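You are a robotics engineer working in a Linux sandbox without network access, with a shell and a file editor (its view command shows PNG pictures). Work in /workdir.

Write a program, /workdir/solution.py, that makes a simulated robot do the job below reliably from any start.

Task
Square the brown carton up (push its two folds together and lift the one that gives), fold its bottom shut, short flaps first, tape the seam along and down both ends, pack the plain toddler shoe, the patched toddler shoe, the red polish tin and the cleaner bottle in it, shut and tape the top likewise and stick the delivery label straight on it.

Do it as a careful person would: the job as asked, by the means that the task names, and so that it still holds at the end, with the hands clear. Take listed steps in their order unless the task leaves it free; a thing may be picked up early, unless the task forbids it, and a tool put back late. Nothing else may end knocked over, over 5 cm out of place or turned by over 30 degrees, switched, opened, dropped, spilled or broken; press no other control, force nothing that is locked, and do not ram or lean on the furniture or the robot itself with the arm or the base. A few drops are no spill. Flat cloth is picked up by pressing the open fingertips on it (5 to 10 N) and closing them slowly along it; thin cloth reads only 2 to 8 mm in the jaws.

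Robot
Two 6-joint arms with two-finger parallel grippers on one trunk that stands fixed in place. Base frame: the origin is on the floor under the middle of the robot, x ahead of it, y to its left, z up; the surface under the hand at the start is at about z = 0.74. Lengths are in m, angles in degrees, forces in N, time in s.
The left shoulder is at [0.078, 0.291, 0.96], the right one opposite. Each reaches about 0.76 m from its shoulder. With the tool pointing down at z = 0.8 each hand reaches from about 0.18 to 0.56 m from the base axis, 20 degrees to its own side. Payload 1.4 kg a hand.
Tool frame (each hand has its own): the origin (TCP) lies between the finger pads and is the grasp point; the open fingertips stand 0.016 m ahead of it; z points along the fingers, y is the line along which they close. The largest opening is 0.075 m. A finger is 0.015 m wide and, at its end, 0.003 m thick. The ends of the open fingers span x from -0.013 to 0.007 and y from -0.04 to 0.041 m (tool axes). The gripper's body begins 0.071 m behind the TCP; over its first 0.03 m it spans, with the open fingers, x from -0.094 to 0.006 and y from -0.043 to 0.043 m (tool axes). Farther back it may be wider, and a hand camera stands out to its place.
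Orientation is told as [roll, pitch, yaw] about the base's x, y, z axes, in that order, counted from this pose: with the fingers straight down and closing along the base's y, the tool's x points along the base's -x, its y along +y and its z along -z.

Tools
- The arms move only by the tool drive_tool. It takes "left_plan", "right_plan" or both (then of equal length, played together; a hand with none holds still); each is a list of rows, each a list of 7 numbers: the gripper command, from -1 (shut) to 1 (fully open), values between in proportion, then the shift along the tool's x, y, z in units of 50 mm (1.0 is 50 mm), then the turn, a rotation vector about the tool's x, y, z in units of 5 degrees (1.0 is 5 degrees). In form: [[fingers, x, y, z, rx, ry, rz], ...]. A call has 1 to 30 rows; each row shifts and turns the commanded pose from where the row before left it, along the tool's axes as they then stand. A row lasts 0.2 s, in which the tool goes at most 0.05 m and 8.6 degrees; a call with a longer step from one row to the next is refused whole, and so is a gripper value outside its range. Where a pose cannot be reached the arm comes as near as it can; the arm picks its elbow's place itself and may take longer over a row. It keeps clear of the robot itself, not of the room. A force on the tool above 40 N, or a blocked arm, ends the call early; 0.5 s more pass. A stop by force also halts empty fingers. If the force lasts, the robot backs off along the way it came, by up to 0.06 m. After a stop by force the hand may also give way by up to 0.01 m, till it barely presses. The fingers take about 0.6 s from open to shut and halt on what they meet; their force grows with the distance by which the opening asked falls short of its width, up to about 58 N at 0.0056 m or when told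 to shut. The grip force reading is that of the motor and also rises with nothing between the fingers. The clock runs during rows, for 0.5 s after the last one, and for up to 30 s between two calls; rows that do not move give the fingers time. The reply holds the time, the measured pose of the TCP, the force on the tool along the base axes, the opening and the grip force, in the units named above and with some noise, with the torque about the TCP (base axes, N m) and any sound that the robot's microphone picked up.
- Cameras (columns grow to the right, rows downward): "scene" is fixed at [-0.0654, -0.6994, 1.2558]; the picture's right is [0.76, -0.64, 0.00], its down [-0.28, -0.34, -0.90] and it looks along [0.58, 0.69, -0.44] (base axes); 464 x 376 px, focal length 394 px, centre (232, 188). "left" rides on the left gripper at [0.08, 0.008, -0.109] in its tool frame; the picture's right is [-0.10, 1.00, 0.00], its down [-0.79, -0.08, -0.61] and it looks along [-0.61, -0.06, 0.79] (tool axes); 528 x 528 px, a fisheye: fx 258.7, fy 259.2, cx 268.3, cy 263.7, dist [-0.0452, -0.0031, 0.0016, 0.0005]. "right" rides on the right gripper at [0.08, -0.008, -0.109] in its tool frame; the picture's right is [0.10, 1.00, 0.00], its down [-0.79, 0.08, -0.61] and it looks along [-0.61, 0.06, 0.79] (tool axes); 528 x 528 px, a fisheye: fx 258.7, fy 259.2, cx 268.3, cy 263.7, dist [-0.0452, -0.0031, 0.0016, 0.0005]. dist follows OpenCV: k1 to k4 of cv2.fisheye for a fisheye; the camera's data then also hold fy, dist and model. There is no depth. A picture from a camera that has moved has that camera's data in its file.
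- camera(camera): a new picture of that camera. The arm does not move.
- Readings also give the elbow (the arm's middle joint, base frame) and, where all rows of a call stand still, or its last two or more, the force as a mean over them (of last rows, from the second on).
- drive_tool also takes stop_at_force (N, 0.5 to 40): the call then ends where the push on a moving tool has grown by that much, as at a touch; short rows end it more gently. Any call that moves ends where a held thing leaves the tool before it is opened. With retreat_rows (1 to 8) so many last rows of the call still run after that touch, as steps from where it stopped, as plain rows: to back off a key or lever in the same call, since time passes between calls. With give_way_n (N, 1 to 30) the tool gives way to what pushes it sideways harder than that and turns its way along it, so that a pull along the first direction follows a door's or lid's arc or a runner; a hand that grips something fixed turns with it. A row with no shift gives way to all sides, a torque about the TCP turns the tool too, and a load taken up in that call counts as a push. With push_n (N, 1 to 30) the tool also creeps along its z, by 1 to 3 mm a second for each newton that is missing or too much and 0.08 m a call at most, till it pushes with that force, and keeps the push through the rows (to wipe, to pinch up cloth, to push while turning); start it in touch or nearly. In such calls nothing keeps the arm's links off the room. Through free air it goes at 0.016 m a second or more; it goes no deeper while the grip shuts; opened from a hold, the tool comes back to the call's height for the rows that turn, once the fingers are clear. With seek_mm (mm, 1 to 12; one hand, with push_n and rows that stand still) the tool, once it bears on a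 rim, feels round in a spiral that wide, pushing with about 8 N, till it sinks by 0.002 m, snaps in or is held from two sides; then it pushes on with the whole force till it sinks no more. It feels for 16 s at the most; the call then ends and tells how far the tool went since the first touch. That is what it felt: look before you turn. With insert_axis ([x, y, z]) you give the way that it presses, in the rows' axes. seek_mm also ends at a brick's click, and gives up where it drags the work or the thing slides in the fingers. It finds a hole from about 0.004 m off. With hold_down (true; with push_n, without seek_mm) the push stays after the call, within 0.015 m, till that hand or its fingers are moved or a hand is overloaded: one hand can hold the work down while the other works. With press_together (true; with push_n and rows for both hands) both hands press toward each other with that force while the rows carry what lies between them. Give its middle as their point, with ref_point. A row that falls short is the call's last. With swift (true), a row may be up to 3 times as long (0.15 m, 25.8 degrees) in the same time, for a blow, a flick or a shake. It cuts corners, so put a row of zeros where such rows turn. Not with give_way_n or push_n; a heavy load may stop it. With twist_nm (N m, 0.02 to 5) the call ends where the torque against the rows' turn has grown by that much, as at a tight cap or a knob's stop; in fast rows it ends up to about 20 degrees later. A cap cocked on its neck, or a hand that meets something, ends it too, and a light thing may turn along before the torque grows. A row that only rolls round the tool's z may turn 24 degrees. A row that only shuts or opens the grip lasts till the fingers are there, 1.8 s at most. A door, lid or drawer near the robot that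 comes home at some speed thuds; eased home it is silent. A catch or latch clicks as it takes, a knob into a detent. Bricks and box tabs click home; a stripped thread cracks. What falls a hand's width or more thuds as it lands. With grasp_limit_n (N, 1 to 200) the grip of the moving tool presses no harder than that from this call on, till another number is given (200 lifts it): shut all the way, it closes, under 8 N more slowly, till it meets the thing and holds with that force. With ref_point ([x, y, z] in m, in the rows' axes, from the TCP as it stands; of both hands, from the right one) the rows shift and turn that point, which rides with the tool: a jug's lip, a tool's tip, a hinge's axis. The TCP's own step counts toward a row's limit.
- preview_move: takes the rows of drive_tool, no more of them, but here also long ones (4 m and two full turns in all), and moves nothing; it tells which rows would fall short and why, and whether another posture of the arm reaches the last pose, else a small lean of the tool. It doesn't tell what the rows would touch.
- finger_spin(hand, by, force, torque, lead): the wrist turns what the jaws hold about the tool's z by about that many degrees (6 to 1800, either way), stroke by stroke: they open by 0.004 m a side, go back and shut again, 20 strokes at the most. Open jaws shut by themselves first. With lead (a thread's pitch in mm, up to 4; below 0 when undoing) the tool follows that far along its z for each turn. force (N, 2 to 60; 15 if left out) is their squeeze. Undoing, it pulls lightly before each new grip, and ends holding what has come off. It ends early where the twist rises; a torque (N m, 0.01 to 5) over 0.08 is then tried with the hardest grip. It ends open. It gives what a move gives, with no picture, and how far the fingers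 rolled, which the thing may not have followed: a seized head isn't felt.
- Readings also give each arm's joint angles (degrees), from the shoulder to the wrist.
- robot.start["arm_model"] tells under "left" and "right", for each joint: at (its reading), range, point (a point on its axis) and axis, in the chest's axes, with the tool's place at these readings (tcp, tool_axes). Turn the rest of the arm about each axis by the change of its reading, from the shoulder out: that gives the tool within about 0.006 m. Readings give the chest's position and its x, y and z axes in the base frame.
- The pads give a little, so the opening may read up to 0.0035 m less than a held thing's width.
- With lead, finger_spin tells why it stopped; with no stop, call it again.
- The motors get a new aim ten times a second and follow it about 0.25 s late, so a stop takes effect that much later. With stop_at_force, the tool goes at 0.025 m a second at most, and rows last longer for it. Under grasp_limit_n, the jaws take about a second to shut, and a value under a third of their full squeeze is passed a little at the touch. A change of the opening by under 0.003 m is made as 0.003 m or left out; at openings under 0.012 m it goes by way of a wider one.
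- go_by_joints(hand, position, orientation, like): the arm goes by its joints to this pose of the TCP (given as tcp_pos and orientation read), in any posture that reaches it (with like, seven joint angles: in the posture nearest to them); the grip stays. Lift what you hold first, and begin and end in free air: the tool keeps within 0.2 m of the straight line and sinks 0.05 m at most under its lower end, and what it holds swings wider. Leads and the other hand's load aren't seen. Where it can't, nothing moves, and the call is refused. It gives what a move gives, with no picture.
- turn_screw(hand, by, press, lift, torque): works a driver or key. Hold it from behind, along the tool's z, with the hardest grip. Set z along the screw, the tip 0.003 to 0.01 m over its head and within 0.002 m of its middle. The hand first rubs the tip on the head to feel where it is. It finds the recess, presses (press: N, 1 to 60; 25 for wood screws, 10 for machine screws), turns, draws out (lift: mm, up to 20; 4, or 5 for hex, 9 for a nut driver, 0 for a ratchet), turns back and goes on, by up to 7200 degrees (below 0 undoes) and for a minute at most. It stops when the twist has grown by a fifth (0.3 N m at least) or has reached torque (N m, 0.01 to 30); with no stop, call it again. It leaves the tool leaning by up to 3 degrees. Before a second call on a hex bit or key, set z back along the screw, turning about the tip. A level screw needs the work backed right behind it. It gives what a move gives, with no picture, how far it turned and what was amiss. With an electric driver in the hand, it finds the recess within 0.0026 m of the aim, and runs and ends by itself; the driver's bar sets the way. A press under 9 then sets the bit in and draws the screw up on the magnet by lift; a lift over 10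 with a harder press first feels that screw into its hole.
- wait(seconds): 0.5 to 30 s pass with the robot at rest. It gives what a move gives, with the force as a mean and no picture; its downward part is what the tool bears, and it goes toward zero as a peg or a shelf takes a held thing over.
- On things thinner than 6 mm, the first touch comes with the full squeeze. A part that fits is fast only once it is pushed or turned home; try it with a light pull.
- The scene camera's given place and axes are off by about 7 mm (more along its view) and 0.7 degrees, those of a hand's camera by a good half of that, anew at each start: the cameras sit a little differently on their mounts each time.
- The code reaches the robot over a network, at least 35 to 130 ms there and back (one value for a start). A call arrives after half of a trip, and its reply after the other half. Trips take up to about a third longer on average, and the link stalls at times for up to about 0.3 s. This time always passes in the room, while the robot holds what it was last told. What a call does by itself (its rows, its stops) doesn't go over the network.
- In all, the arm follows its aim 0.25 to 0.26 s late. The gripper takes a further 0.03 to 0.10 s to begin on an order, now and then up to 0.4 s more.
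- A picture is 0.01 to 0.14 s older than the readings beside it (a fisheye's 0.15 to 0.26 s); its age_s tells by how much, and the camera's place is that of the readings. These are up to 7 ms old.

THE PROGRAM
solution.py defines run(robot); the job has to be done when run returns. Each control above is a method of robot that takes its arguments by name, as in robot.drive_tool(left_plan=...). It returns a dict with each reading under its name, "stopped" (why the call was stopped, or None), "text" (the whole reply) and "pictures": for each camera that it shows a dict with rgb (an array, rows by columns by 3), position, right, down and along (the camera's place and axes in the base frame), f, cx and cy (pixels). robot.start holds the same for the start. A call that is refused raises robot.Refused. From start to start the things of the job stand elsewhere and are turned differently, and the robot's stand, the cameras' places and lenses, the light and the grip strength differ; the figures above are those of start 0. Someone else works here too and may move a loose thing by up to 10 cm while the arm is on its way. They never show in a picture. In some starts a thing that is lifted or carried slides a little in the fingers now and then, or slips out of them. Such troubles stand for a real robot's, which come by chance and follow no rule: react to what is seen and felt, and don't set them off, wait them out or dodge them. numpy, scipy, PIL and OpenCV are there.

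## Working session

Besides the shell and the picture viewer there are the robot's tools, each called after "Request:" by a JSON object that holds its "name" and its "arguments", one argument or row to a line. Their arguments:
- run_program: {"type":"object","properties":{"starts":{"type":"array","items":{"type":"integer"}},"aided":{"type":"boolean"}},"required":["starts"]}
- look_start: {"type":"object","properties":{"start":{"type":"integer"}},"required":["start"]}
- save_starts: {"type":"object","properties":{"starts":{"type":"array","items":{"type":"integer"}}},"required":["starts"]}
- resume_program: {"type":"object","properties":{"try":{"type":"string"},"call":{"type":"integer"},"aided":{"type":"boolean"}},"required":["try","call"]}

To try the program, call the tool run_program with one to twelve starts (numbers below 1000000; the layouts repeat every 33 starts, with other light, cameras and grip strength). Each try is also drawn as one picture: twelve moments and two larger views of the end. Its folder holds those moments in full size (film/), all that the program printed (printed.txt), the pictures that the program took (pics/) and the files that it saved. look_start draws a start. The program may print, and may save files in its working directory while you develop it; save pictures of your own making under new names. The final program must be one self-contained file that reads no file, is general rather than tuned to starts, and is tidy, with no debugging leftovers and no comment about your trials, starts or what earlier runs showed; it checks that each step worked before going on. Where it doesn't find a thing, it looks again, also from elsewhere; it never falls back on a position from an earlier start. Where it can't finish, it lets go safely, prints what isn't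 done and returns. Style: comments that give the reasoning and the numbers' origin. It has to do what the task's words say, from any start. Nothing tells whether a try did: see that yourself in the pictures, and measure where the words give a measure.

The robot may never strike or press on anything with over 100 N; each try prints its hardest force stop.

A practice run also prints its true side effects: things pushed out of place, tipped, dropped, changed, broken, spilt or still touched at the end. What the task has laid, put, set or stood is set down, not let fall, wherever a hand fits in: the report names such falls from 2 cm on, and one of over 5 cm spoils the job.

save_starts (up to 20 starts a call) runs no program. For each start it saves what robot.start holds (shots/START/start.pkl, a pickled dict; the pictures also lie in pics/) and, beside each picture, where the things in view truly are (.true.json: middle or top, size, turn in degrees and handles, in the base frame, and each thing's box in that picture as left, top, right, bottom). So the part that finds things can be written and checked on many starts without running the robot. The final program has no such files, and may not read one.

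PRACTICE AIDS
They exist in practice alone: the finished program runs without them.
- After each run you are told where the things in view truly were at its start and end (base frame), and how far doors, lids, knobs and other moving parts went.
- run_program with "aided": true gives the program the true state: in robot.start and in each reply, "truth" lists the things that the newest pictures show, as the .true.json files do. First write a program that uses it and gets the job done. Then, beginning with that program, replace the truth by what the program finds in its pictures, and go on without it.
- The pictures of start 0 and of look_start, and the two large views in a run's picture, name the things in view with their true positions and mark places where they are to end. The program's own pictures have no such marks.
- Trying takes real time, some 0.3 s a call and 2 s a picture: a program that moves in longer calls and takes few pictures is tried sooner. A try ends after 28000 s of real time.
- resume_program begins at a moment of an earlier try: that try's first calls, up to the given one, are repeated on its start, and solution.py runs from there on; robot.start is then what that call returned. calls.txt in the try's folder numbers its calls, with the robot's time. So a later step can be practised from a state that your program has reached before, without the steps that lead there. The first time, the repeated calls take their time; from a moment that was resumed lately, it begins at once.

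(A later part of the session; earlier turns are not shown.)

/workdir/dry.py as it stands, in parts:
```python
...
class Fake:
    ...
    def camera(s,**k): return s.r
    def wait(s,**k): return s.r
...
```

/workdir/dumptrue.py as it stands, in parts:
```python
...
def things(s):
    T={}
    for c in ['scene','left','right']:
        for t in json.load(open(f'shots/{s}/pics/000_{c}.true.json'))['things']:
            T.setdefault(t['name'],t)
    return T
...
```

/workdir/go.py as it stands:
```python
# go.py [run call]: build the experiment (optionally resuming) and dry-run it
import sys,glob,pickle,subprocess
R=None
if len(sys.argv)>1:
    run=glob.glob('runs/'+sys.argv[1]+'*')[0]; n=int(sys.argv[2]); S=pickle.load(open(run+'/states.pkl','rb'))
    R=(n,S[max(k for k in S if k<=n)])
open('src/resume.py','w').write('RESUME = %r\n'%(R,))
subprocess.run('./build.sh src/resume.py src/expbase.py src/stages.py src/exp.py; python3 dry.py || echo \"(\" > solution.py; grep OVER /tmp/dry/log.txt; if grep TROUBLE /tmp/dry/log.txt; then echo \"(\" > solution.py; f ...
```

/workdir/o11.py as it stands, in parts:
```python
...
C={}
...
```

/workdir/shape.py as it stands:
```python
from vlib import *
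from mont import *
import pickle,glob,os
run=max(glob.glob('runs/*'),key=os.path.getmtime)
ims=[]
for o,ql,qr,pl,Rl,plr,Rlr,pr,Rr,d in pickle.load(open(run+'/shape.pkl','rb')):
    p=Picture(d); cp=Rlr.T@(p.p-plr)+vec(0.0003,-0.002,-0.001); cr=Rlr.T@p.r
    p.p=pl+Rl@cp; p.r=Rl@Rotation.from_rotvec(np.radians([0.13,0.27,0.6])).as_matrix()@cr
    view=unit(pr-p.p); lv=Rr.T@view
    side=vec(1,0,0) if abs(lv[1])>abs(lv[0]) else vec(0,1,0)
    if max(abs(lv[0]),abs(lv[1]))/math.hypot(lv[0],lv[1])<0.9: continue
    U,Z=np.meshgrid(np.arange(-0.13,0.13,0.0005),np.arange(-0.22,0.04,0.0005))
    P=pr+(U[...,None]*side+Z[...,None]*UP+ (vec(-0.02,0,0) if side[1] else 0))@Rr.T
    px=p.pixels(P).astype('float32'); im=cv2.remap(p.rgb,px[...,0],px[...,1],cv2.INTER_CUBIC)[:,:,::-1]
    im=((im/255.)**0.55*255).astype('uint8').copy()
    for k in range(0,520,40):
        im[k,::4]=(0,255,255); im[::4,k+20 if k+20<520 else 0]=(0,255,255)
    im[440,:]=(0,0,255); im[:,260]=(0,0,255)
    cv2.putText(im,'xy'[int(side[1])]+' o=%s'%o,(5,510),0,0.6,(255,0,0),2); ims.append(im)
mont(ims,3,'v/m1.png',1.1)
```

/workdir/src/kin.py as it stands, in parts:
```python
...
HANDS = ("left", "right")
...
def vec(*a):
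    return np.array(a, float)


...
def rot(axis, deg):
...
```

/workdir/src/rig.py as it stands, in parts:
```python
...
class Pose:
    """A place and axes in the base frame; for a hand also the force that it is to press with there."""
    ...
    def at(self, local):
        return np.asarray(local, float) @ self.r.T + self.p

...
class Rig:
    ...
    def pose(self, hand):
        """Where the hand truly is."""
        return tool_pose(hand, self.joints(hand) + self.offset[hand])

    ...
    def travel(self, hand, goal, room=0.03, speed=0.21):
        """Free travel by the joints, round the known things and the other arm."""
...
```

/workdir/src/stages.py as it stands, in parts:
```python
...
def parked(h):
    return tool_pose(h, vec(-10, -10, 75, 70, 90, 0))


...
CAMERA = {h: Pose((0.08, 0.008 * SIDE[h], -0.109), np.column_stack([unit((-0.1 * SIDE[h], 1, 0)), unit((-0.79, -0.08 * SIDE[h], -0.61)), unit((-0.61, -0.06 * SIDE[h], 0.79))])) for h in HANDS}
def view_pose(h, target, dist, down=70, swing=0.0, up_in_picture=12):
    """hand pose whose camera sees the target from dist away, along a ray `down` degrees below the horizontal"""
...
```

```bash
cd /workdir && cat ba0.py; echo ------; cat ba2.py; echo -----; cat o11.py; echo ----; cat vlib.py dumptrue.py mont.py; echo; sed -n '/^def exp/,$p' runs/023_start0/solution.py; echo; sed -n '/^def exp/,$p' runs/026_start0/solution.py; sed -n '/^def exp/,$p' runs/046_start0/solution.py
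```

```text
from vlib import *
import pickle,sys,time
from scipy.optimize import least_squares
from scipy.sparse import lil_matrix
X0,X1,Y0,Y1,RES=0.15,0.95,-0.85,0.55,0.001
def feats(pic):
    o=ortho(pic,0.74,X0,X1,Y0,Y1,RES)[:,:,::-1].astype('float32')+1
    ch=(o[...,0]-o[...,1])/(o[...,0]+o[...,1])
    teal=((ch<-0.12)&(o[...,2]>o[...,0])&(o[...,1]>35)).astype('uint8')
    tab=cv2.morphologyEx(teal,cv2.MORPH_CLOSE,np.ones((25,25)))
    tab=cv2.erode(tab,np.ones((15,15)))
    g=np.clip((cv2.GaussianBlur(ch,(0,0),1.0)+0.4)*400,0,255).astype('uint8')
    sift=cv2.SIFT_create(contrastThreshold=0.012,edgeThreshold=20)
    kp=sift.detect(g,tab)
    seen=set();k2=[]
    for k in kp:
        if k.pt in seen or k.size>16: continue
        seen.add(k.pt);k.angle=0;k2.append(k)
    if len(k2)<3: return np.zeros((0,3)),None
    kp,de=sift.compute(g,k2)
    P=np.array([[X1-k.pt[1]*RES,Y1-k.pt[0]*RES,0.74] for k in kp])
    return P,de
def matches(pics):
    F=[feats(p) for p in pics]; M=[]
    print([len(f[0]) for f in F])
    for i in range(len(pics)):
        for j in range(i):
            if len(F[i][0])<8 or len(F[j][0])<8: continue
            a,b=F[i],F[j]
            d=np.sqrt(np.maximum((a[1]**2).sum(1)[:,None]+(b[1]**2).sum(1)[None]-2*a[1]@b[1].T,0))
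            d[np.linalg.norm(a[0][:,None]-b[0][None],axis=2)>0.1]=1e4
            k=d.argmin(1); s=np.sort(d,1); ok=(s[:,0]<0.8*s[:,1])&(s[:,0]<250)
            if ok.sum()<8: continue
            A,Bq=a[0][ok],b[0][k[ok]]
            H,inl=cv2.findHomography(A[:,:2],Bq[:,:2],cv2.RANSAC,0.002)
            if H is None or inl.sum()<8: continue
            inl=inl.ravel()>0
            idx=np.nonzero(inl)[0]
            if len(idx)>25: idx=np.random.default_rng(0).choice(idx,25,replace=False)
            for n in idx: M.append((i,j,*((A[n]-pics[i].p)@pics[i].r),*((Bq[n]-pics[j].p)@pics[j].r)))
    return np.array(M)
if __name__=='__main__':
  for s in [0,8,11]:
    st,log=pickle.load(open(f'runs/006_start{s}/calib.pkl','rb'))
    L=[(h,Picture(r['pictures'][h]),q) for h,r,q in log[:-1]]
    t=time.time();M=matches([l[1] for l in L]); print(len(M),np.bincount(M[:,:2].astype(int).ravel()),time.time()-t)
    pickle.dump(M,open(f'v/M{s}.pkl','wb'))
------
from vlib import *
import pickle,sys,time
from scipy.optimize import least_squares
def chain(hand,q):
    s,y=SIDE[hand],vec(0,1,0)
    P,R=arm_frames(hand,q)
    r1=rot_z(-s*q[0]); ay=r1@y
    r4=r1@rot(y,q[1]+q[2]-90+q[3])
    ax=[-s*UP,ay,ay,ay,s*r4[:,2],-s*R[:,2]]
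    pt=[arm_base(hand),P[0],P[1],P[2],P[3],P[3]]
    return P,R,ax,pt
def gtorque(hand,q):
    P,R,ax,pt=chain(hand,q)
    ms=[(1.2,(P[0]+P[1])/2,1),(1.0,(P[1]+P[2])/2,2),(0.45,(P[2]+P[3])/2,3),(0.35,P[3]+0.02*R[:,2],4),(0.55,P[3]+0.07*R[:,2],5)]
    t=np.zeros(6)
    for m,c,k in ms:
        for j in range(k+1): t[j]+=ax[j]@np.cross(c-pt[j],vec(0,0,-9.81*m))
    return t
for s in [0,8,11]:
    st,log=pickle.load(open(f'runs/006_start{s}/calib.pkl','rb'))
    L=[(h,Picture(r['pictures'][h]),q) for h,r,q in log[:-1]]
    P,R=pickle.load(open(f'v/PR{s}.pkl','rb'))
    D=[];prev={}
    for k,(h,p,q) in enumerate(L):
        if h=='scene': continue
        qq=np.delete(q[h+'_joint angles'],2); Pt,Rt=arm_frames(h,qq)
        D.append((h,qq,Rt.T@(p.p-Pt[-1]),Rt.T@p.r,P[k],R[k],gtorque(h,qq),np.sign(qq-prev.get(h,qq)))); prev[h]=qq
    for name,terms in [('off',''),('off+comp','c'),('+back','cb'),('+dir','cd'),('+scale','cs'),('+all','cbds')]:
        def f(x):
            out=[]
            G=rot_z(x[2]); 
            for h,q,cp,cr,Pk,Rk,tq,dr in D:
                y=x[4:40] if h=='left' else x[40:76]
                dq=y[:6].copy()
                if 'c' in terms: dq+=y[12:18]*tq/vec(1,4,4,1,1,1)
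                if 'b' in terms: dq+=y[18:24]*np.tanh(tq/0.05)
                if 'd' in terms: dq+=y[24:30]*dr
                if 's' in terms: dq+=y[30:36]*(q-vec(0,20,90,60,90,0))/60
                Pt,Rt=arm_frames(h,q+dq)
                pc=Pt[-1]+Rt@(cp+y[6:9]*0.01); rc=Rt@Rotation.from_rotvec(np.radians(y[9:12])).as_matrix()@cr
                o=vec(0.4,0,0.74); pk=o+G@(Pk-o)*(1+x[3]*0.01)+vec(x[0],x[1],0)*0.01
                out+=[*(pc-pk)*1000,*turn_between(rc,G@Rk)*5]
            return np.concatenate([out,x*0.2])
        x=np.zeros(76);f0=f(x);J=np.array([(f(x+d*0.01)-f0)/0.01 for d in np.eye(76)]).T
        for it in range(6):
            r0=f(x); w=1/(1+(r0/3)**2) if it>1 else np.ones(len(r0)); x=x-np.linalg.solve(J.T@(J*w[:,None]),J.T@(w*r0))
        r=type('R',(),dict(x=x,fun=f(x))); e=r.fun[:-76].reshape(-1,6)
        print(s,name,'rms mm',1.48*np.median(abs(e[:,:3])).round(2),'deg',(1.48*np.median(abs(e[:,3:]))/5).round(3),'gauge',r.x[:4].round(2))
        if name in('+dir','+all'):
            for y in (r.x[4:40],r.x[40:]): print('    ',' | '.join(str(a.round(2)) for a in y.reshape(6,6) if a.any()))
-----
exec(open('reach.py').read())
exec(open('src/expbase.py').read()); exec(open('src/stages.py').read())
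import pickle
from dumptrue import things
P=[];
for s in range(33):
    st=pickle.load(open(f'shots/{s}/start.pkl','rb')); T=things(s)
    P.append([*st['left_tcp_pos'],*st['right_tcp_pos'],*st['chest position'],*st['arm_model']['left']['joints'][0]['point']] if 'joints' in st['arm_model']['left'] else [*st['left_tcp_pos'],*st['right_tcp_pos'],*st['chest position']])
    e=[np.linalg.norm(tool_pose(h,np.delete(st[h+'_joint angles'],2)).p-st[h+'_tcp_pos']) for h in HANDS]; P[-1]+= e+[T['red polish tin']['centre'][2] if 'red polish tin' in T else .752]
P=np.array(P); print(P.min(0),'\n',P.max(0))
def view(h,t,dist,down,swing,roll):
    p=view_pose(h,vec(*t,0.74),dist,down,swing,14); c=p.at(CAMERA[h].p); R=rot(vec(*t,0.74)-c,roll)
    return Pose(c+R@(p.p-c),R@p.r)
def camJ(h,q):
    def f(x):
        t=tool_pose(h,q+x[:6]); c=t@Pose(CAMERA[h].p+x[6:9]*1e-3,Rotation.from_rotvec(np.radians(x[9:12])).as_matrix()@CAMERA[h].r); return c
    c0=f(np.zeros(12)); J=np.zeros((6,27)); o=0 if h=='left' else 12
    for i in range(12):
        c=f(np.eye(12)[i]*0.01); J[:3,o+i]=(c.p-c0.p)*1e5; J[3:,o+i]=c0.r@turn_between(c0.r,c.r)*100
    J[0,24]=J[1,25]=1; J[:3,26]=np.cross(UP,c0.p)*17.45; J[5,26]=1
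    return J/vec(1,1,1,.2,.2,.2)[:,None]
prior=1/np.array([2]*6+[4]*3+[.5]*3+[2]*6+[4]*3+[.5]*3+[1e3]*3)**2
Wk=[]
for h in HANDS:
    for p in ((.4,-.1,.8),(.45,.3*SIDE[h],.78),(.42,-.15,.95)):
        for lean,d in ((20,0),(45,0),(25,50),(25,-50)):
            R=leaning(heading(vec(*p)-arm_base(h))+d,lean); q=joints_for(h,vec(*p),R)
            if q is None: continue
            J=np.zeros((3,27))
            for i in range(6): J[:,(0 if h=='left' else 12)+i]=(tool_pose(h,q+np.eye(6)[i]*.01).p-vec(*p))*1e5
            Wk.append(J)
Wk=np.vstack(Wk); Q=Wk.T@Wk/len(Wk)*3
TG={'left':[(.35,.25),(.55,.25),(.4,.1),(.6,.05),(.35,.1),(.5,.15),(.45,-.1),(.6,-.15)],'right':[(.4,-.55),(.6,-.55),(.45,-.4),(.6,-.35),(.35,-.5),(.5,-.5),(.45,-.15),(.6,-.05)]}
C={}
for h in HANDS:
    for t in TG[h]:
        C[h,t]=[]
        for dist in (.25,.32,.4):
            for down in (55,70,85):
                for swing in (-50,0,50):
                    for roll in (-45,0,45):
                        p=view(h,t,dist,down,swing,roll)
                        if margin(h,[p])<12: continue
                        b=hand_balls(h,p,.075)
                        if (b[:,2]-b[:,3]).min()<0.88 or (b[:,0]-b[:,3]).min()<0.05 or (b[:,0]+b[:,3]).max()>.68: continue
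                        J=camJ(h,joints_for(h,p.p,p.r)); C[h,t].append(((dist,down,swing,roll),J.T@J))
print({k:len(v) for k,v in C.items()})
rng=np.random.default_rng(0); sel={k:v[rng.integers(len(v))] for k,v in C.items()}
cost=lambda H: np.sqrt(np.trace(np.linalg.solve(H,Q)))
for it in range(4):
    for k in C:
        H=np.diag(prior)+sum(v[1] for j,v in sel.items() if j!=k); sel[k]=min(C[k],key=lambda c:cost(H+c[1]))
    print(cost(H+sel[k][1]))
for h in HANDS: print([(*k[1],*v[0]) for k,v in sel.items() if k[0]==h])
print(np.sqrt(np.diag(np.linalg.inv(H+sel[k][1]))))
----
import json,cv2,numpy as np
exec(open('/workdir/src/kin.py').read()+open('/workdir/src/cam.py').read())
np.set_printoptions(precision=4,suppress=True,linewidth=170)
def load(path):
    d=json.load(open(path[:-4]+'.json')); d['rgb']=cv2.imread(path)[:,:,::-1].copy(); return Picture(d)
def ortho(pic,z,x0,x1,y0,y1,res=0.001):
    # x up, y left
    X,Y=np.meshgrid(np.arange(x1,x0,-res),np.arange(y1,y0,-res),indexing='ij')
    px=pic.pixels(np.stack([X,Y,np.full_like(X,z)],-1)).astype('float32')
    return cv2.remap(pic.rgb,px[...,0],px[...,1],cv2.INTER_CUBIC)[:,:,::-1].copy()
import json,sys,glob
def things(s):
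    T={}
    for c in ['scene','left','right']:
        for t in json.load(open(f'shots/{s}/pics/000_{c}.true.json'))['things']:
            T.setdefault(t['name'],t)
    return T
if __name__=='__main__':
    for s in map(int,sys.argv[1:]):
        print('---',s)
        for n,t in sorted(things(s).items()):
            print(n,{k:v for k,v in t.items() if k not in('name','box')})
import cv2,numpy as np,sys
def mont(ims,cols,out,scale=1.0,labels=None):
    ims=[cv2.resize(i,None,fx=scale,fy=scale,interpolation=cv2.INTER_AREA if scale<1 else cv2.INTER_CUBIC) for i in ims]
    h=max(i.shape[0] for i in ims); w=max(i.shape[1] for i in ims)
    rows=(len(ims)+cols-1)//cols
    M=np.zeros((rows*h,cols*w,3),np.uint8)
    for k,i in enumerate(ims):
        r,c=divmod(k,cols); M[r*h:r*h+i.shape[0],c*w:c*w+i.shape[1]]=i
        if labels: cv2.putText(M,str(labels[k]),(c*w+4,r*h+16),0,0.55,(0,255,255),2)
    cv2.imwrite(out,M)

def exp(spy, rig):
    mid, e, f = carton_frame(spy)
    A, B, C = mid-0.12*e, mid+0.12*e, mid+0.29*e
    rig.fingers(left=0, right=0)
    rig.swing(left=poke(A-0.012*e+0.06*UP, e, 35), right=poke(C+0.02*e+0.06*UP, -e, 0))
    rig.move(speed=0.06, left=poke(A-0.012*e+0.012*UP, e, 35), right=poke(C+0.02*e+0.012*UP, -e, 0)); rig.settle("left", "right")
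    touch(rig, "left", -UP, 0.025); zl = rig.pose("left").at(FINGERTIP)[2]-0.0017-0.74
    touch(rig, "right", -UP, 0.025); zr = rig.pose("right").at(FINGERTIP)[2]-0.74
    rig.move(speed=0.02, left=[poke(A-0.012*e+(zl+0.002)*UP, e, 35), poke(A+0.0*e+(zl+0.002)*UP, e, 35), poke(A+0.0*e+(zl+0.0005)*UP, e, 35)], right=poke(C+0.02*e+(zr+0.004)*UP, -e, 0), rest=2)
    spy.camera(camera="scene")
    def R(th, N, extra=0):
        c = B + 0.17*(e*cs(th)[0]+UP*cs(th)[1]); d = unit(c-A); lean = math.degrees(math.asin(d[2]))
        z = -UP*cs(lean)[0] + e*cs(lean)[1]
        return poke(c + (0.008+extra)*d + z*min(0.012, 0.002+th*0.001) + zr*UP, -e, -lean).pressing(-N*d)
    for th, N in ((2, 0), (2, 5), (8, 5), (14, 5), (14, 8), (14, 11), (14, 14), (20, 14), (25, 10), (35, 7), (50, 6), (70, 5), (90, 5)):
        rig.move(speed=0.04, right=R(th, N), rest=2); log("   ", th, N, spy.now.get("brown carton",{}).get("tilt"))
    spy.camera(camera="scene")
    spy.wait(seconds=30)
    spy.camera(camera="scene")
    for th, N in ((80, 3), (60, 2), (40, 1), (20, 0), (10, 0)):
        rig.move(speed=0.06, right=R(th, N), rest=2)
    spy.camera(camera="scene")

def exp(spy, rig):
    mid = vec(0.470,-0.125,0.74); e = vec(*cs(-96),0)
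    def R(th, N, extra=0):
        A, B = mid-0.12*e, mid+0.12*e
        c = B + 0.17*(e*cs(th)[0]+UP*cs(th)[1]); d = unit(c-A); lean = math.degrees(math.asin(d[2]))*0.7
        z = -UP*cs(lean)[0] + e*cs(lean)[1]
        return poke(c + (0.008+extra)*d + z*0.012, -e, -lean, 18).pressing(-N*d)
    by = vec(-0.04,-0.07,0); mid = mid+by
    rig.move(speed=0.05, left=[rig.goal["left"].shifted(0.002*UP), rig.goal["left"].shifted(by+0.002*UP)], right=[rig.goal["right"], R(82, 3)], rest=2)
    rig.move(speed=0.04, right=R(95, 2), rest=2)
    spy.camera(camera="scene")
    rig.move(speed=0.08, left=[rig.goal["left"].shifted(-0.03*e+0.03*UP), rig.goal["left"].shifted(-0.12*e+0.16*UP)])
    for th in (105, 120, 135, 150):
        rig.move(speed=0.04, right=R(th, 1.5), rest=2)
    spy.camera(camera="scene")
    rig.move(speed=0.05, right=[R(th, 0) for th in (140, 125, 110, 95)]+[R(90,0,0.01)], rest=2)
    rig.move(speed=0.03, right=R(90,0,0.04), rest=2)
    spy.camera(camera="scene")
def exp(spy, rig):
    box = Pose((0.432,-0.181,0.829), rot_z(-7))
    rig.move(right=rig.goal["right"].shifted(vec(0,-0.03,0.03)))
    stand_up(spy, rig, box, (0.385,-0.18), 18); spy.expect = (0.42,-0.165), 108
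    carton_block(rig, level(*spy.expect), 0.283)
    for h in HANDS: rig.travel(h, parked(h))
    fold_short(spy, rig, true_box(spy), 0.193); rig.travel("left", parked("left"))
    shift_carton(spy, rig, true_box(spy), level((0.42,-0.17),127), 0.283); spy.expect = (0.42,-0.17), 127
    rig.fingers(right=0); fold_long(spy, rig, true_box(spy), 0.197)
    box = true_box(spy); G2 = take_gun(spy, rig)
    tape_seam(spy, rig, box, 0.199); lay_gun(spy, rig, G2); box = true_box(spy)
    rig.fingers(left=0.075); rig.travel("left", Pose(box.at((0.19,0,0.2)), box.r@tool_axes(vec(-0.9,0,-0.6), vec(1,0,0)))); spy.camera(camera="left")
```

View /workdir/start0/pics/000_scene.png

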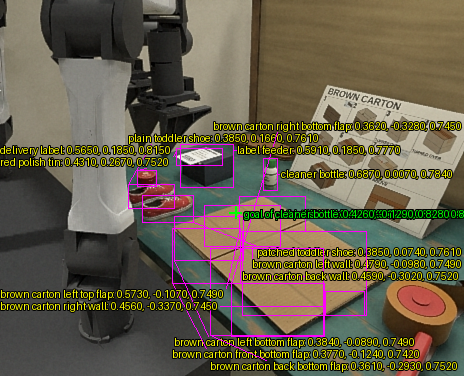

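```bash
cd /workdir && cat lay.py | head -40; cat reach.py; python3 - <<'E'
from dumptrue import things
import numpy as np
for s in range(33):
    T=things(s)
    def c(n): 
        t=T.get(n); 
        return ("%.2f,%.2f"%tuple(t['centre'][:2])+(" y%d"%t['yaw'] if 'shoe' in n or 'label' in n or 'carton' in n else '')) if t else '-'
    print(s,*[n[:3]+' '+c(n) for n in ['brown carton','plain toddler shoe','patched toddler shoe','red polish tin','cleaner bottle','delivery label','red tape gun']],sep=' | ')
E
```

```text
import sys
from vlib import *
from dumptrue import things
res=0.004; x0,x1,y0,y1=0.05,0.85,-0.75,0.45
tiles=[]
for s in range(33):
    T=things(s); acc=None
    ims=[]
    for c in ['scene','left','right']:
        p=load(f'shots/{s}/pics/000_{c}.png'); o=ortho(p,0.74,x0,x1,y0,y1,res); ims.append(o)
    hs=[cv2.cvtColor(o,cv2.COLOR_BGR2HSV) for o in ims]
    teal=np.any([(h[...,0]>70)&(h[...,0]<105)&(h[...,1]>50) for h in hs],axis=0)
    teal=ndimage.binary_opening(teal,iterations=1)
    im=ims[0].copy()//3; im[teal]=(130,130,40)
    px=lambda p:(int((y1-p[1])/res),int((x1-p[0])/res))
    def rect(c,yaw,a,b,col):
        e=vec(*cs(yaw)); f=vec(-e[1],e[0]); c=np.array(c[:2]); cv2.polylines(im,[np.array([px(c+i*a/2*e+j*b/2*f) for i,j in((1,1),(1,-1),(-1,-1),(-1,1))])],True,col,1)
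    for n,t in T.items():
        c=t.get('centre',t.get('top'))
        if n=='inside':
            e=vec(*cs(t['yaw'])); f=vec(-e[1],e[0]); rect(np.array(c[:2])+0.049*f+0.085*e,t['yaw'],.41,.281,(0,200,255))
        if 'shoe' in n: rect(c,t['yaw'],.055,.144,(0,0,255))
        if 'tin' in n: cv2.circle(im,px(c),7,(255,0,255),1)
        if 'bottle' in n: cv2.circle(im,px(c),5,(0,255,0),1)
        if 'label' in n and 'feeder' not in n: rect(c,t['yaw'],.076,.114,(255,255,255))
    for x in (0.2,0.4,0.6): cv2.line(im,px((x,y0)),px((x,y0+0.04)),(255,255,255),1)
    rect((0.43,-0.15),125,.248,.178,(255,255,0))
    cv2.putText(im,str(s),(3,14),0,0.5,(0,255,255),1); tiles.append(im[:200,:300])
while len(tiles)%6: tiles.append(tiles[0]*0)
cv2.imwrite('v/m1.png',np.vstack([np.hstack(tiles[i:i+6]) for i in range(0,len(tiles),6)]))
exec(open('/workdir/src/kin.py').read()); exec(open('/workdir/src/cam.py').read()); exec(open('/workdir/src/rig.py').read()); exec(open('/workdir/src/shape.py').read())
np.set_printoptions(precision=3, suppress=True, linewidth=200)
def cs(a): return math.cos(math.radians(a)), math.sin(math.radians(a))
0 | bro - | pla 0.39,0.17 y-88 | pat 0.39,0.07 y-91 | red 0.43,0.27 | cle 0.69,0.01 | del 0.56,0.18 y-90 | red -
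1 | bro 0.38,-0.16 y-76 | pla 0.43,0.16 y142 | pat 0.39,0.02 y-91 | red 0.56,0.00 | cle 0.65,-0.04 | del 0.64,0.08 y-86 | red -
2 | bro - | pla 0.33,0.28 y-1 | pat 0.46,0.18 y80 | red 0.46,0.34 | cle 0.64,0.18 | del 0.57,0.30 y-76 | red -
3 | bro 0.36,-0.03 y-62 | pla 0.40,0.36 y168 | pat 0.34,0.17 y-91 | red 0.54,0.16 | cle 0.64,0.06 | del 0.50,0.28 y-96 | red -
4 | bro - | pla 0.28,0.27 y-91 | pat 0.30,0.18 y-95 | red 0.27,0.37 | cle 0.57,0.11 | del 0.45,0.28 y-104 | red -
5 | bro 0.32,-0.10 y-75 | pla 0.24,0.28 y169 | pat 0.34,0.15 y-87 | red 0.49,0.04 | cle 0.35,0.26 | del 0.51,0.22 y-92 | red -
6 | bro - | pla 0.45,0.23 y72 | pat 0.36,0.03 y-75 | red 0.52,0.02 | cle 0.71,-0.07 | del 0.67,0.07 y-100 | red -
7 | bro 0.34,-0.13 y-103 | pla 0.30,0.27 y-32 | pat 0.23,0.09 y64 | red 0.56,0.11 | cle 0.46,0.10 | del 0.43,0.25 y-107 | red -
8 | bro - | pla 0.44,0.12 y84 | pat 0.45,-0.01 y106 | red 0.44,0.25 | cle 0.69,-0.11 | del 0.64,0.15 y-90 | red -
9 | bro 0.44,-0.04 y-88 | pla 0.45,0.34 y-3 | pat 0.40,0.17 y-102 | red 0.72,0.22 | cle 0.56,0.18 | del 0.54,0.32 y-83 | red -
10 | bro 0.38,-0.12 y-93 | pla 0.38,0.26 y65 | pat 0.35,0.08 y-116 | red 0.59,0.05 | cle 0.52,0.03 | del 0.57,0.17 y-99 | red -
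11 | bro - | pla 0.42,0.23 y-57 | pat 0.40,0.08 y-87 | red 0.70,0.04 | cle 0.57,-0.02 | del 0.58,0.16 y-68 | red -
12 | bro 0.36,-0.18 y-96 | pla 0.25,0.17 y179 | pat 0.30,0.01 y94 | red 0.50,-0.02 | cle 0.34,0.10 | del 0.48,0.12 y-68 | red -
13 | bro 0.41,-0.21 y-74 | pla 0.33,0.18 y31 | pat 0.29,0.03 y81 | red 0.42,-0.01 | cle 0.49,0.04 | del 0.50,0.14 y-74 | red -
14 | bro 0.41,-0.05 y-93 | pla 0.33,0.31 y6 | pat 0.36,0.13 y-91 | red 0.42,0.29 | cle 0.50,0.39 | del 0.56,0.23 y-54 | red -
15 | bro - | pla 0.53,0.19 y-6 | pat 0.42,0.17 y5 | red 0.70,0.03 | cle 0.73,0.12 | del 0.65,0.24 y-81 | red -
16 | bro 0.46,-0.10 y-66 | pla 0.38,0.26 y72 | pat 0.41,0.12 y-85 | red 0.60,0.12 | cle 0.71,0.00 | del 0.52,0.26 y-90 | red -
17 | bro 0.43,-0.10 y-59 | pla 0.48,0.30 y-30 | pat 0.36,0.11 y-89 | red 0.62,0.01 | cle 0.49,0.12 | del 0.66,0.19 y-66 | red -
18 | bro - | pla 0.35,0.27 y-72 | pat 0.31,0.12 y101 | red 0.63,-0.03 | cle 0.47,0.37 | del 0.53,0.20 y-84 | red -
19 | bro 0.38,-0.09 y-111 | pla 0.27,0.33 y79 | pat 0.26,0.14 y74 | red 0.42,0.13 | cle 0.61,0.12 | del 0.41,0.26 y-75 | red -
20 | bro - | pla 0.34,0.20 y176 | pat 0.37,0.06 y-80 | red 0.53,0.02 | cle 0.64,-0.01 | del 0.56,0.14 y-90 | red -
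21 | bro 0.48,-0.06 y-77 | pla 0.53,0.26 y151 | pat 0.43,0.13 y-94 | red 0.56,0.14 | cle 0.70,0.00 | del 0.70,0.20 y-66 | red -
22 | bro - | pla 0.29,0.21 y-66 | pat 0.39,0.04 y-93 | red 0.59,0.01 | cle 0.52,0.25 | del 0.57,0.14 y-91 | red -
23 | bro - | pla 0.36,0.18 y-121 | pat 0.34,0.02 y-91 | red 0.50,0.01 | cle 0.59,-0.05 | del 0.52,0.14 y-90 | red -
24 | bro 0.36,-0.15 y-90 | pla 0.26,0.20 y-22 | pat 0.37,0.19 y11 | red 0.45,0.04 | cle 0.61,0.05 | del 0.52,0.18 y-90 | red -
25 | bro 0.35,-0.08 y-95 | pla 0.32,0.30 y-122 | pat 0.33,0.14 y-92 | red 0.46,0.14 | cle 0.54,0.05 | del 0.47,0.28 y-88 | red -
26 | bro - | pla 0.45,0.26 y113 | pat 0.45,0.15 y-105 | red 0.59,0.12 | cle 0.71,0.15 | del 0.60,0.28 y-105 | red -
27 | bro - | pla 0.42,0.31 y-2 | pat 0.46,0.16 y94 | red 0.66,0.14 | cle 0.71,0.02 | del 0.56,0.29 y-57 | red -
28 | bro - | pla 0.36,0.23 y-142 | pat 0.35,0.07 y74 | red 0.51,0.03 | cle 0.62,0.00 | del 0.56,0.18 y-90 | red -
29 | bro 0.48,-0.14 y-74 | pla 0.38,0.29 y82 | pat 0.37,0.11 y-95 | red 0.51,0.08 | cle 0.69,0.01 | del 0.56,0.27 y-96 | red -
30 | bro 0.49,-0.04 y-74 | pla 0.47,0.31 y-102 | pat 0.47,0.16 y-98 | red 0.68,0.09 | cle 0.56,0.40 | del 0.61,0.29 y-85 | red -
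31 | bro 0.31,-0.14 y-71 | pla 0.29,0.23 y50 | pat 0.33,0.07 y-92 | red 0.50,-0.02 | cle 0.60,0.08 | del 0.46,0.18 y-94 | red -
32 | bro - | pla 0.31,0.21 y-81 | pat 0.34,0.10 y-91 | red 0.52,0.06 | cle 0.61,0.01 | del 0.52,0.23 y-57 | red -
```

```bash
cd /workdir && python3 - <<'E'
s=open('o11.py').read()
s=s.replace("for dist in (.25,.32,.4):","for dist in (.22,.28,.34,.4):").replace("for down in (55,70,85):","for down in (40,50,60,72,85):").replace("for swing in (-50,0,50):","for swing in (-50,-25,0,25,50):").replace("for roll in (-45,0,45):","for roll in (-40,0,40):")
s=s.replace("print({k:len(v) for k,v in C.items()})","print({k:len(v) for k,v in C.items()}); C={k:v for k,v in C.items() if v}")
s=s.replace("(.45,-.1),(.6,-.15)]","(.45,-.1),(.55,-.1)]").replace("<12: continue","<8: continue").replace("<0.88 or","<0.865 or")
open('o11.py','w').write(s)
E
python3 o11.py 2>&1 | tail -n 12
```

```text
[ 0.222  0.046  1.001  0.258 -0.231  1.002 -0.    -0.     0.96   0.     0.     0.752] 
 [ 0.331  0.502  1.033  0.326 -0.03   1.027  0.     0.     0.96   0.001  0.001  0.752]
{('left', (0.35, 0.25)): 41, ('left', (0.55, 0.25)): 65, ('left', (0.4, 0.1)): 60, ('left', (0.6, 0.05)): 43, ('left', (0.35, 0.1)): 50, ('left', (0.5, 0.15)): 64, ('left', (0.45, -0.1)): 48, ('left', (0.55, -0.1)): 28, ('right', (0.4, -0.55)): 60, ('right', (0.6, -0.55)): 43, ('right', (0.45, -0.4)): 62, ('right', (0.6, -0.35)): 55, ('right', (0.35, -0.5)): 52, ('right', (0.5, -0.5)): 67, ('right', (0.45, -0.15)): 65, ('right', (0.6, -0.05)): 43}
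1.4394707196373009
1.4024520648075112
1.3872971645426313
1.3872971645426313
[(0.35, 0.25, 0.34, 85, 25, -40), (0.55, 0.25, 0.34, 50, -50, 40), (0.4, 0.1, 0.4, 40, -25, -40), (0.6, 0.05, 0.34, 40, 50, 0), (0.35, 0.1, 0.28, 85, -50, 0), (0.5, 0.15, 0.28, 85, 50, -40), (0.45, -0.1, 0.4, 40, 50, -40), (0.55, -0.1, 0.34, 60, -50, 40)]
[(0.4, -0.55, 0.34, 40, 50, 0), (0.6, -0.55, 0.4, 40, 25, -40), (0.45, -0.4, 0.4, 40, -25, -40), (0.6, -0.35, 0.4, 40, -50, 40), (0.35, -0.5, 0.4, 60, 25, 40), (0.5, -0.5, 0.28, 85, 50, -40), (0.45, -0.15, 0.28, 72, -25, 0), (0.6, -0.05, 0.34, 40, 50, 0)]
[0.094 0.142 0.284 0.223 0.073 0.479 0.386 1.082 0.914 0.075 0.074 0.469 0.115 0.131 0.237 0.2   0.082 0.478 0.472 1.102 0.829 0.082 0.082 0.469 0.488 0.545 0.095]
```

```bash
cd /workdir && mkdir -p fin && cp src/kin.py fin/a_kin.py && cp src/shape.py fin/c_shape.py && cp src/cam.py fin/b_cam.py && cp src/rig.py fin/d_rig.py
cat > src/exp.py <<'E'
SURVEY = {"left": [(0.35, 0.25, 0.34, 85, 25, -40), (0.5, 0.15, 0.28, 85, 50, -40), (0.6, 0.05, 0.34, 40, 50, 0), (0.45, -0.1, 0.4, 40, 50, -40), (0.4, 0.1, 0.4, 40, -25, -40),
                   (0.35, 0.1, 0.28, 85, -50, 0), (0.55, -0.1, 0.34, 60, -50, 40), (0.55, 0.25, 0.34, 50, -50, 40)],
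          "right": [(0.6, -0.05, 0.34, 40, 50, 0), (0.4, -0.55, 0.34, 40, 50, 0), (0.6, -0.55, 0.4, 40, 25, -40), (0.5, -0.5, 0.28, 85, 50, -40), (0.35, -0.5, 0.4, 60, 25, 40),
                    (0.45, -0.15, 0.28, 72, -25, 0), (0.6, -0.35, 0.4, 40, -50, 40), (0.45, -0.4, 0.4, 40, -25, -40)]}
def view(h,t,dist,down,swing,roll):
    p=view_pose(h,vec(*t,0.74),dist,down,swing,14); c=p.at(CAMERA[h].p); R=rot(vec(*t,0.74)-c,roll)
    return Pose(c+R@(p.p-c),R@p.r)
def exp(spy, rig):
    fake = "Fake" in type(spy.robot).__name__
    spy.verbose = False
    rig.offset = {h: np.zeros(6) for h in HANDS}; rig.goal = {h: rig.pose(h) for h in HANDS}
    rig.blocks["things"] = (Pose((0.5, 0, 0.74)), vec(1, 1, 0.095)); rig.blocks["back"] = (Pose((0.9, 0, 0.74)), vec(0.22, 1, 0.4))
    out = []
    def shot(h):
        if fake: return
        spy.wait(seconds=0.5); r = spy.camera(camera=h)
        out.append((h, r["pictures"][h], {k: rig.reply[k] for k in rig.reply if k.startswith(HANDS)}, {k: r[k] for k in r if k.startswith(HANDS)}))
    for h in HANDS: rig.travel(h, parked(h))
    for h in HANDS:
        for v in SURVEY[h]:
            rig.travel(h, view(h, v[:2], *v[2:])); shot(h)
        rig.travel(h, parked(h)); shot(h)
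    shot("scene")
    pickle.dump((out, spy.truth), open("survey.pkl", "wb"))
E
python3 go.py; cut -c1-150 /tmp/dry/log.txt | head -40
```

```text
dry ok 20
#1 t0 L[0.365, 0.354, 1.177] F[-1, 1, -1] o75 e[0, 0, 0]  
#2 t0 R[0.365, -0.354, 1.177] F[-1, -1, 0] o75 e[0, 0, 0]  
#3 t0 L[0.356, 0.265, 0.95] F[-1, 1, -1] o75 e[0, 0, 0]  
#4 t0 L[0.506, 0.169, 0.89] F[-1, 1, -1] o75 e[0, 0, 0]  
#5 t0 L[0.476, -0.017, 0.896] F[-1, 1, -1] o75 e[0, 0, 0]  
#6 t0 L[0.262, -0.101, 0.934] F[-1, 1, -1] o75 e[0, 0, 0]  
#7 t0 L[0.304, 0.262, 0.934] F[-1, 1, -1] o75 e[0, 0, 0]  
#8 t0 L[0.344, 0.083, 0.89] F[-1, 1, -1] o75 e[0, 0, 0]  
#9 t0 L[0.524, -0.012, 0.929] F[-1, 1, -1] o75 e[0, 0, 0]  
#10 t0 L[0.462, 0.335, 0.911] F[-1, 1, -1] o75 e[0, 0, 0]  
#11 t0 L[0.365, 0.354, 1.177] F[-1, 1, -1] o75 e[0, 0, 0]  
#12 t0 R[0.556, -0.183, 0.896] F[-1, -1, 0] o75 e[0, 0, 0]  
#13 t0 R[0.262, -0.575, 0.896] F[-1, -1, 0] o75 e[0, 0, 0]  
#14 t0 R[0.406, -0.525, 0.926] F[-1, -1, 0] o75 e[0, 0, 0]  
#15 t0 R[0.493, -0.475, 0.889] F[-1, -1, 0] o75 e[0, 0, 0]  
#16 t0 R[0.239, -0.494, 0.986] F[-1, -1, 0] o75 e[0, 0, 0]  
#17 t0 R[0.433, -0.141, 0.89] F[-1, -1, 0] o75 e[0, 0, 0]  
#18 t0 R[0.483, -0.203, 0.934] F[-1, -1, 0] o75 e[0, 0, 0]  
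#19 t0 R[0.316, -0.257, 0.926] F[-1, -1, 0] o75 e[0, 0, 0]  
#20 t0 R[0.365, -0.354, 1.177] F[-1, -1, 0] o75 e[0, 0, 0]  
```

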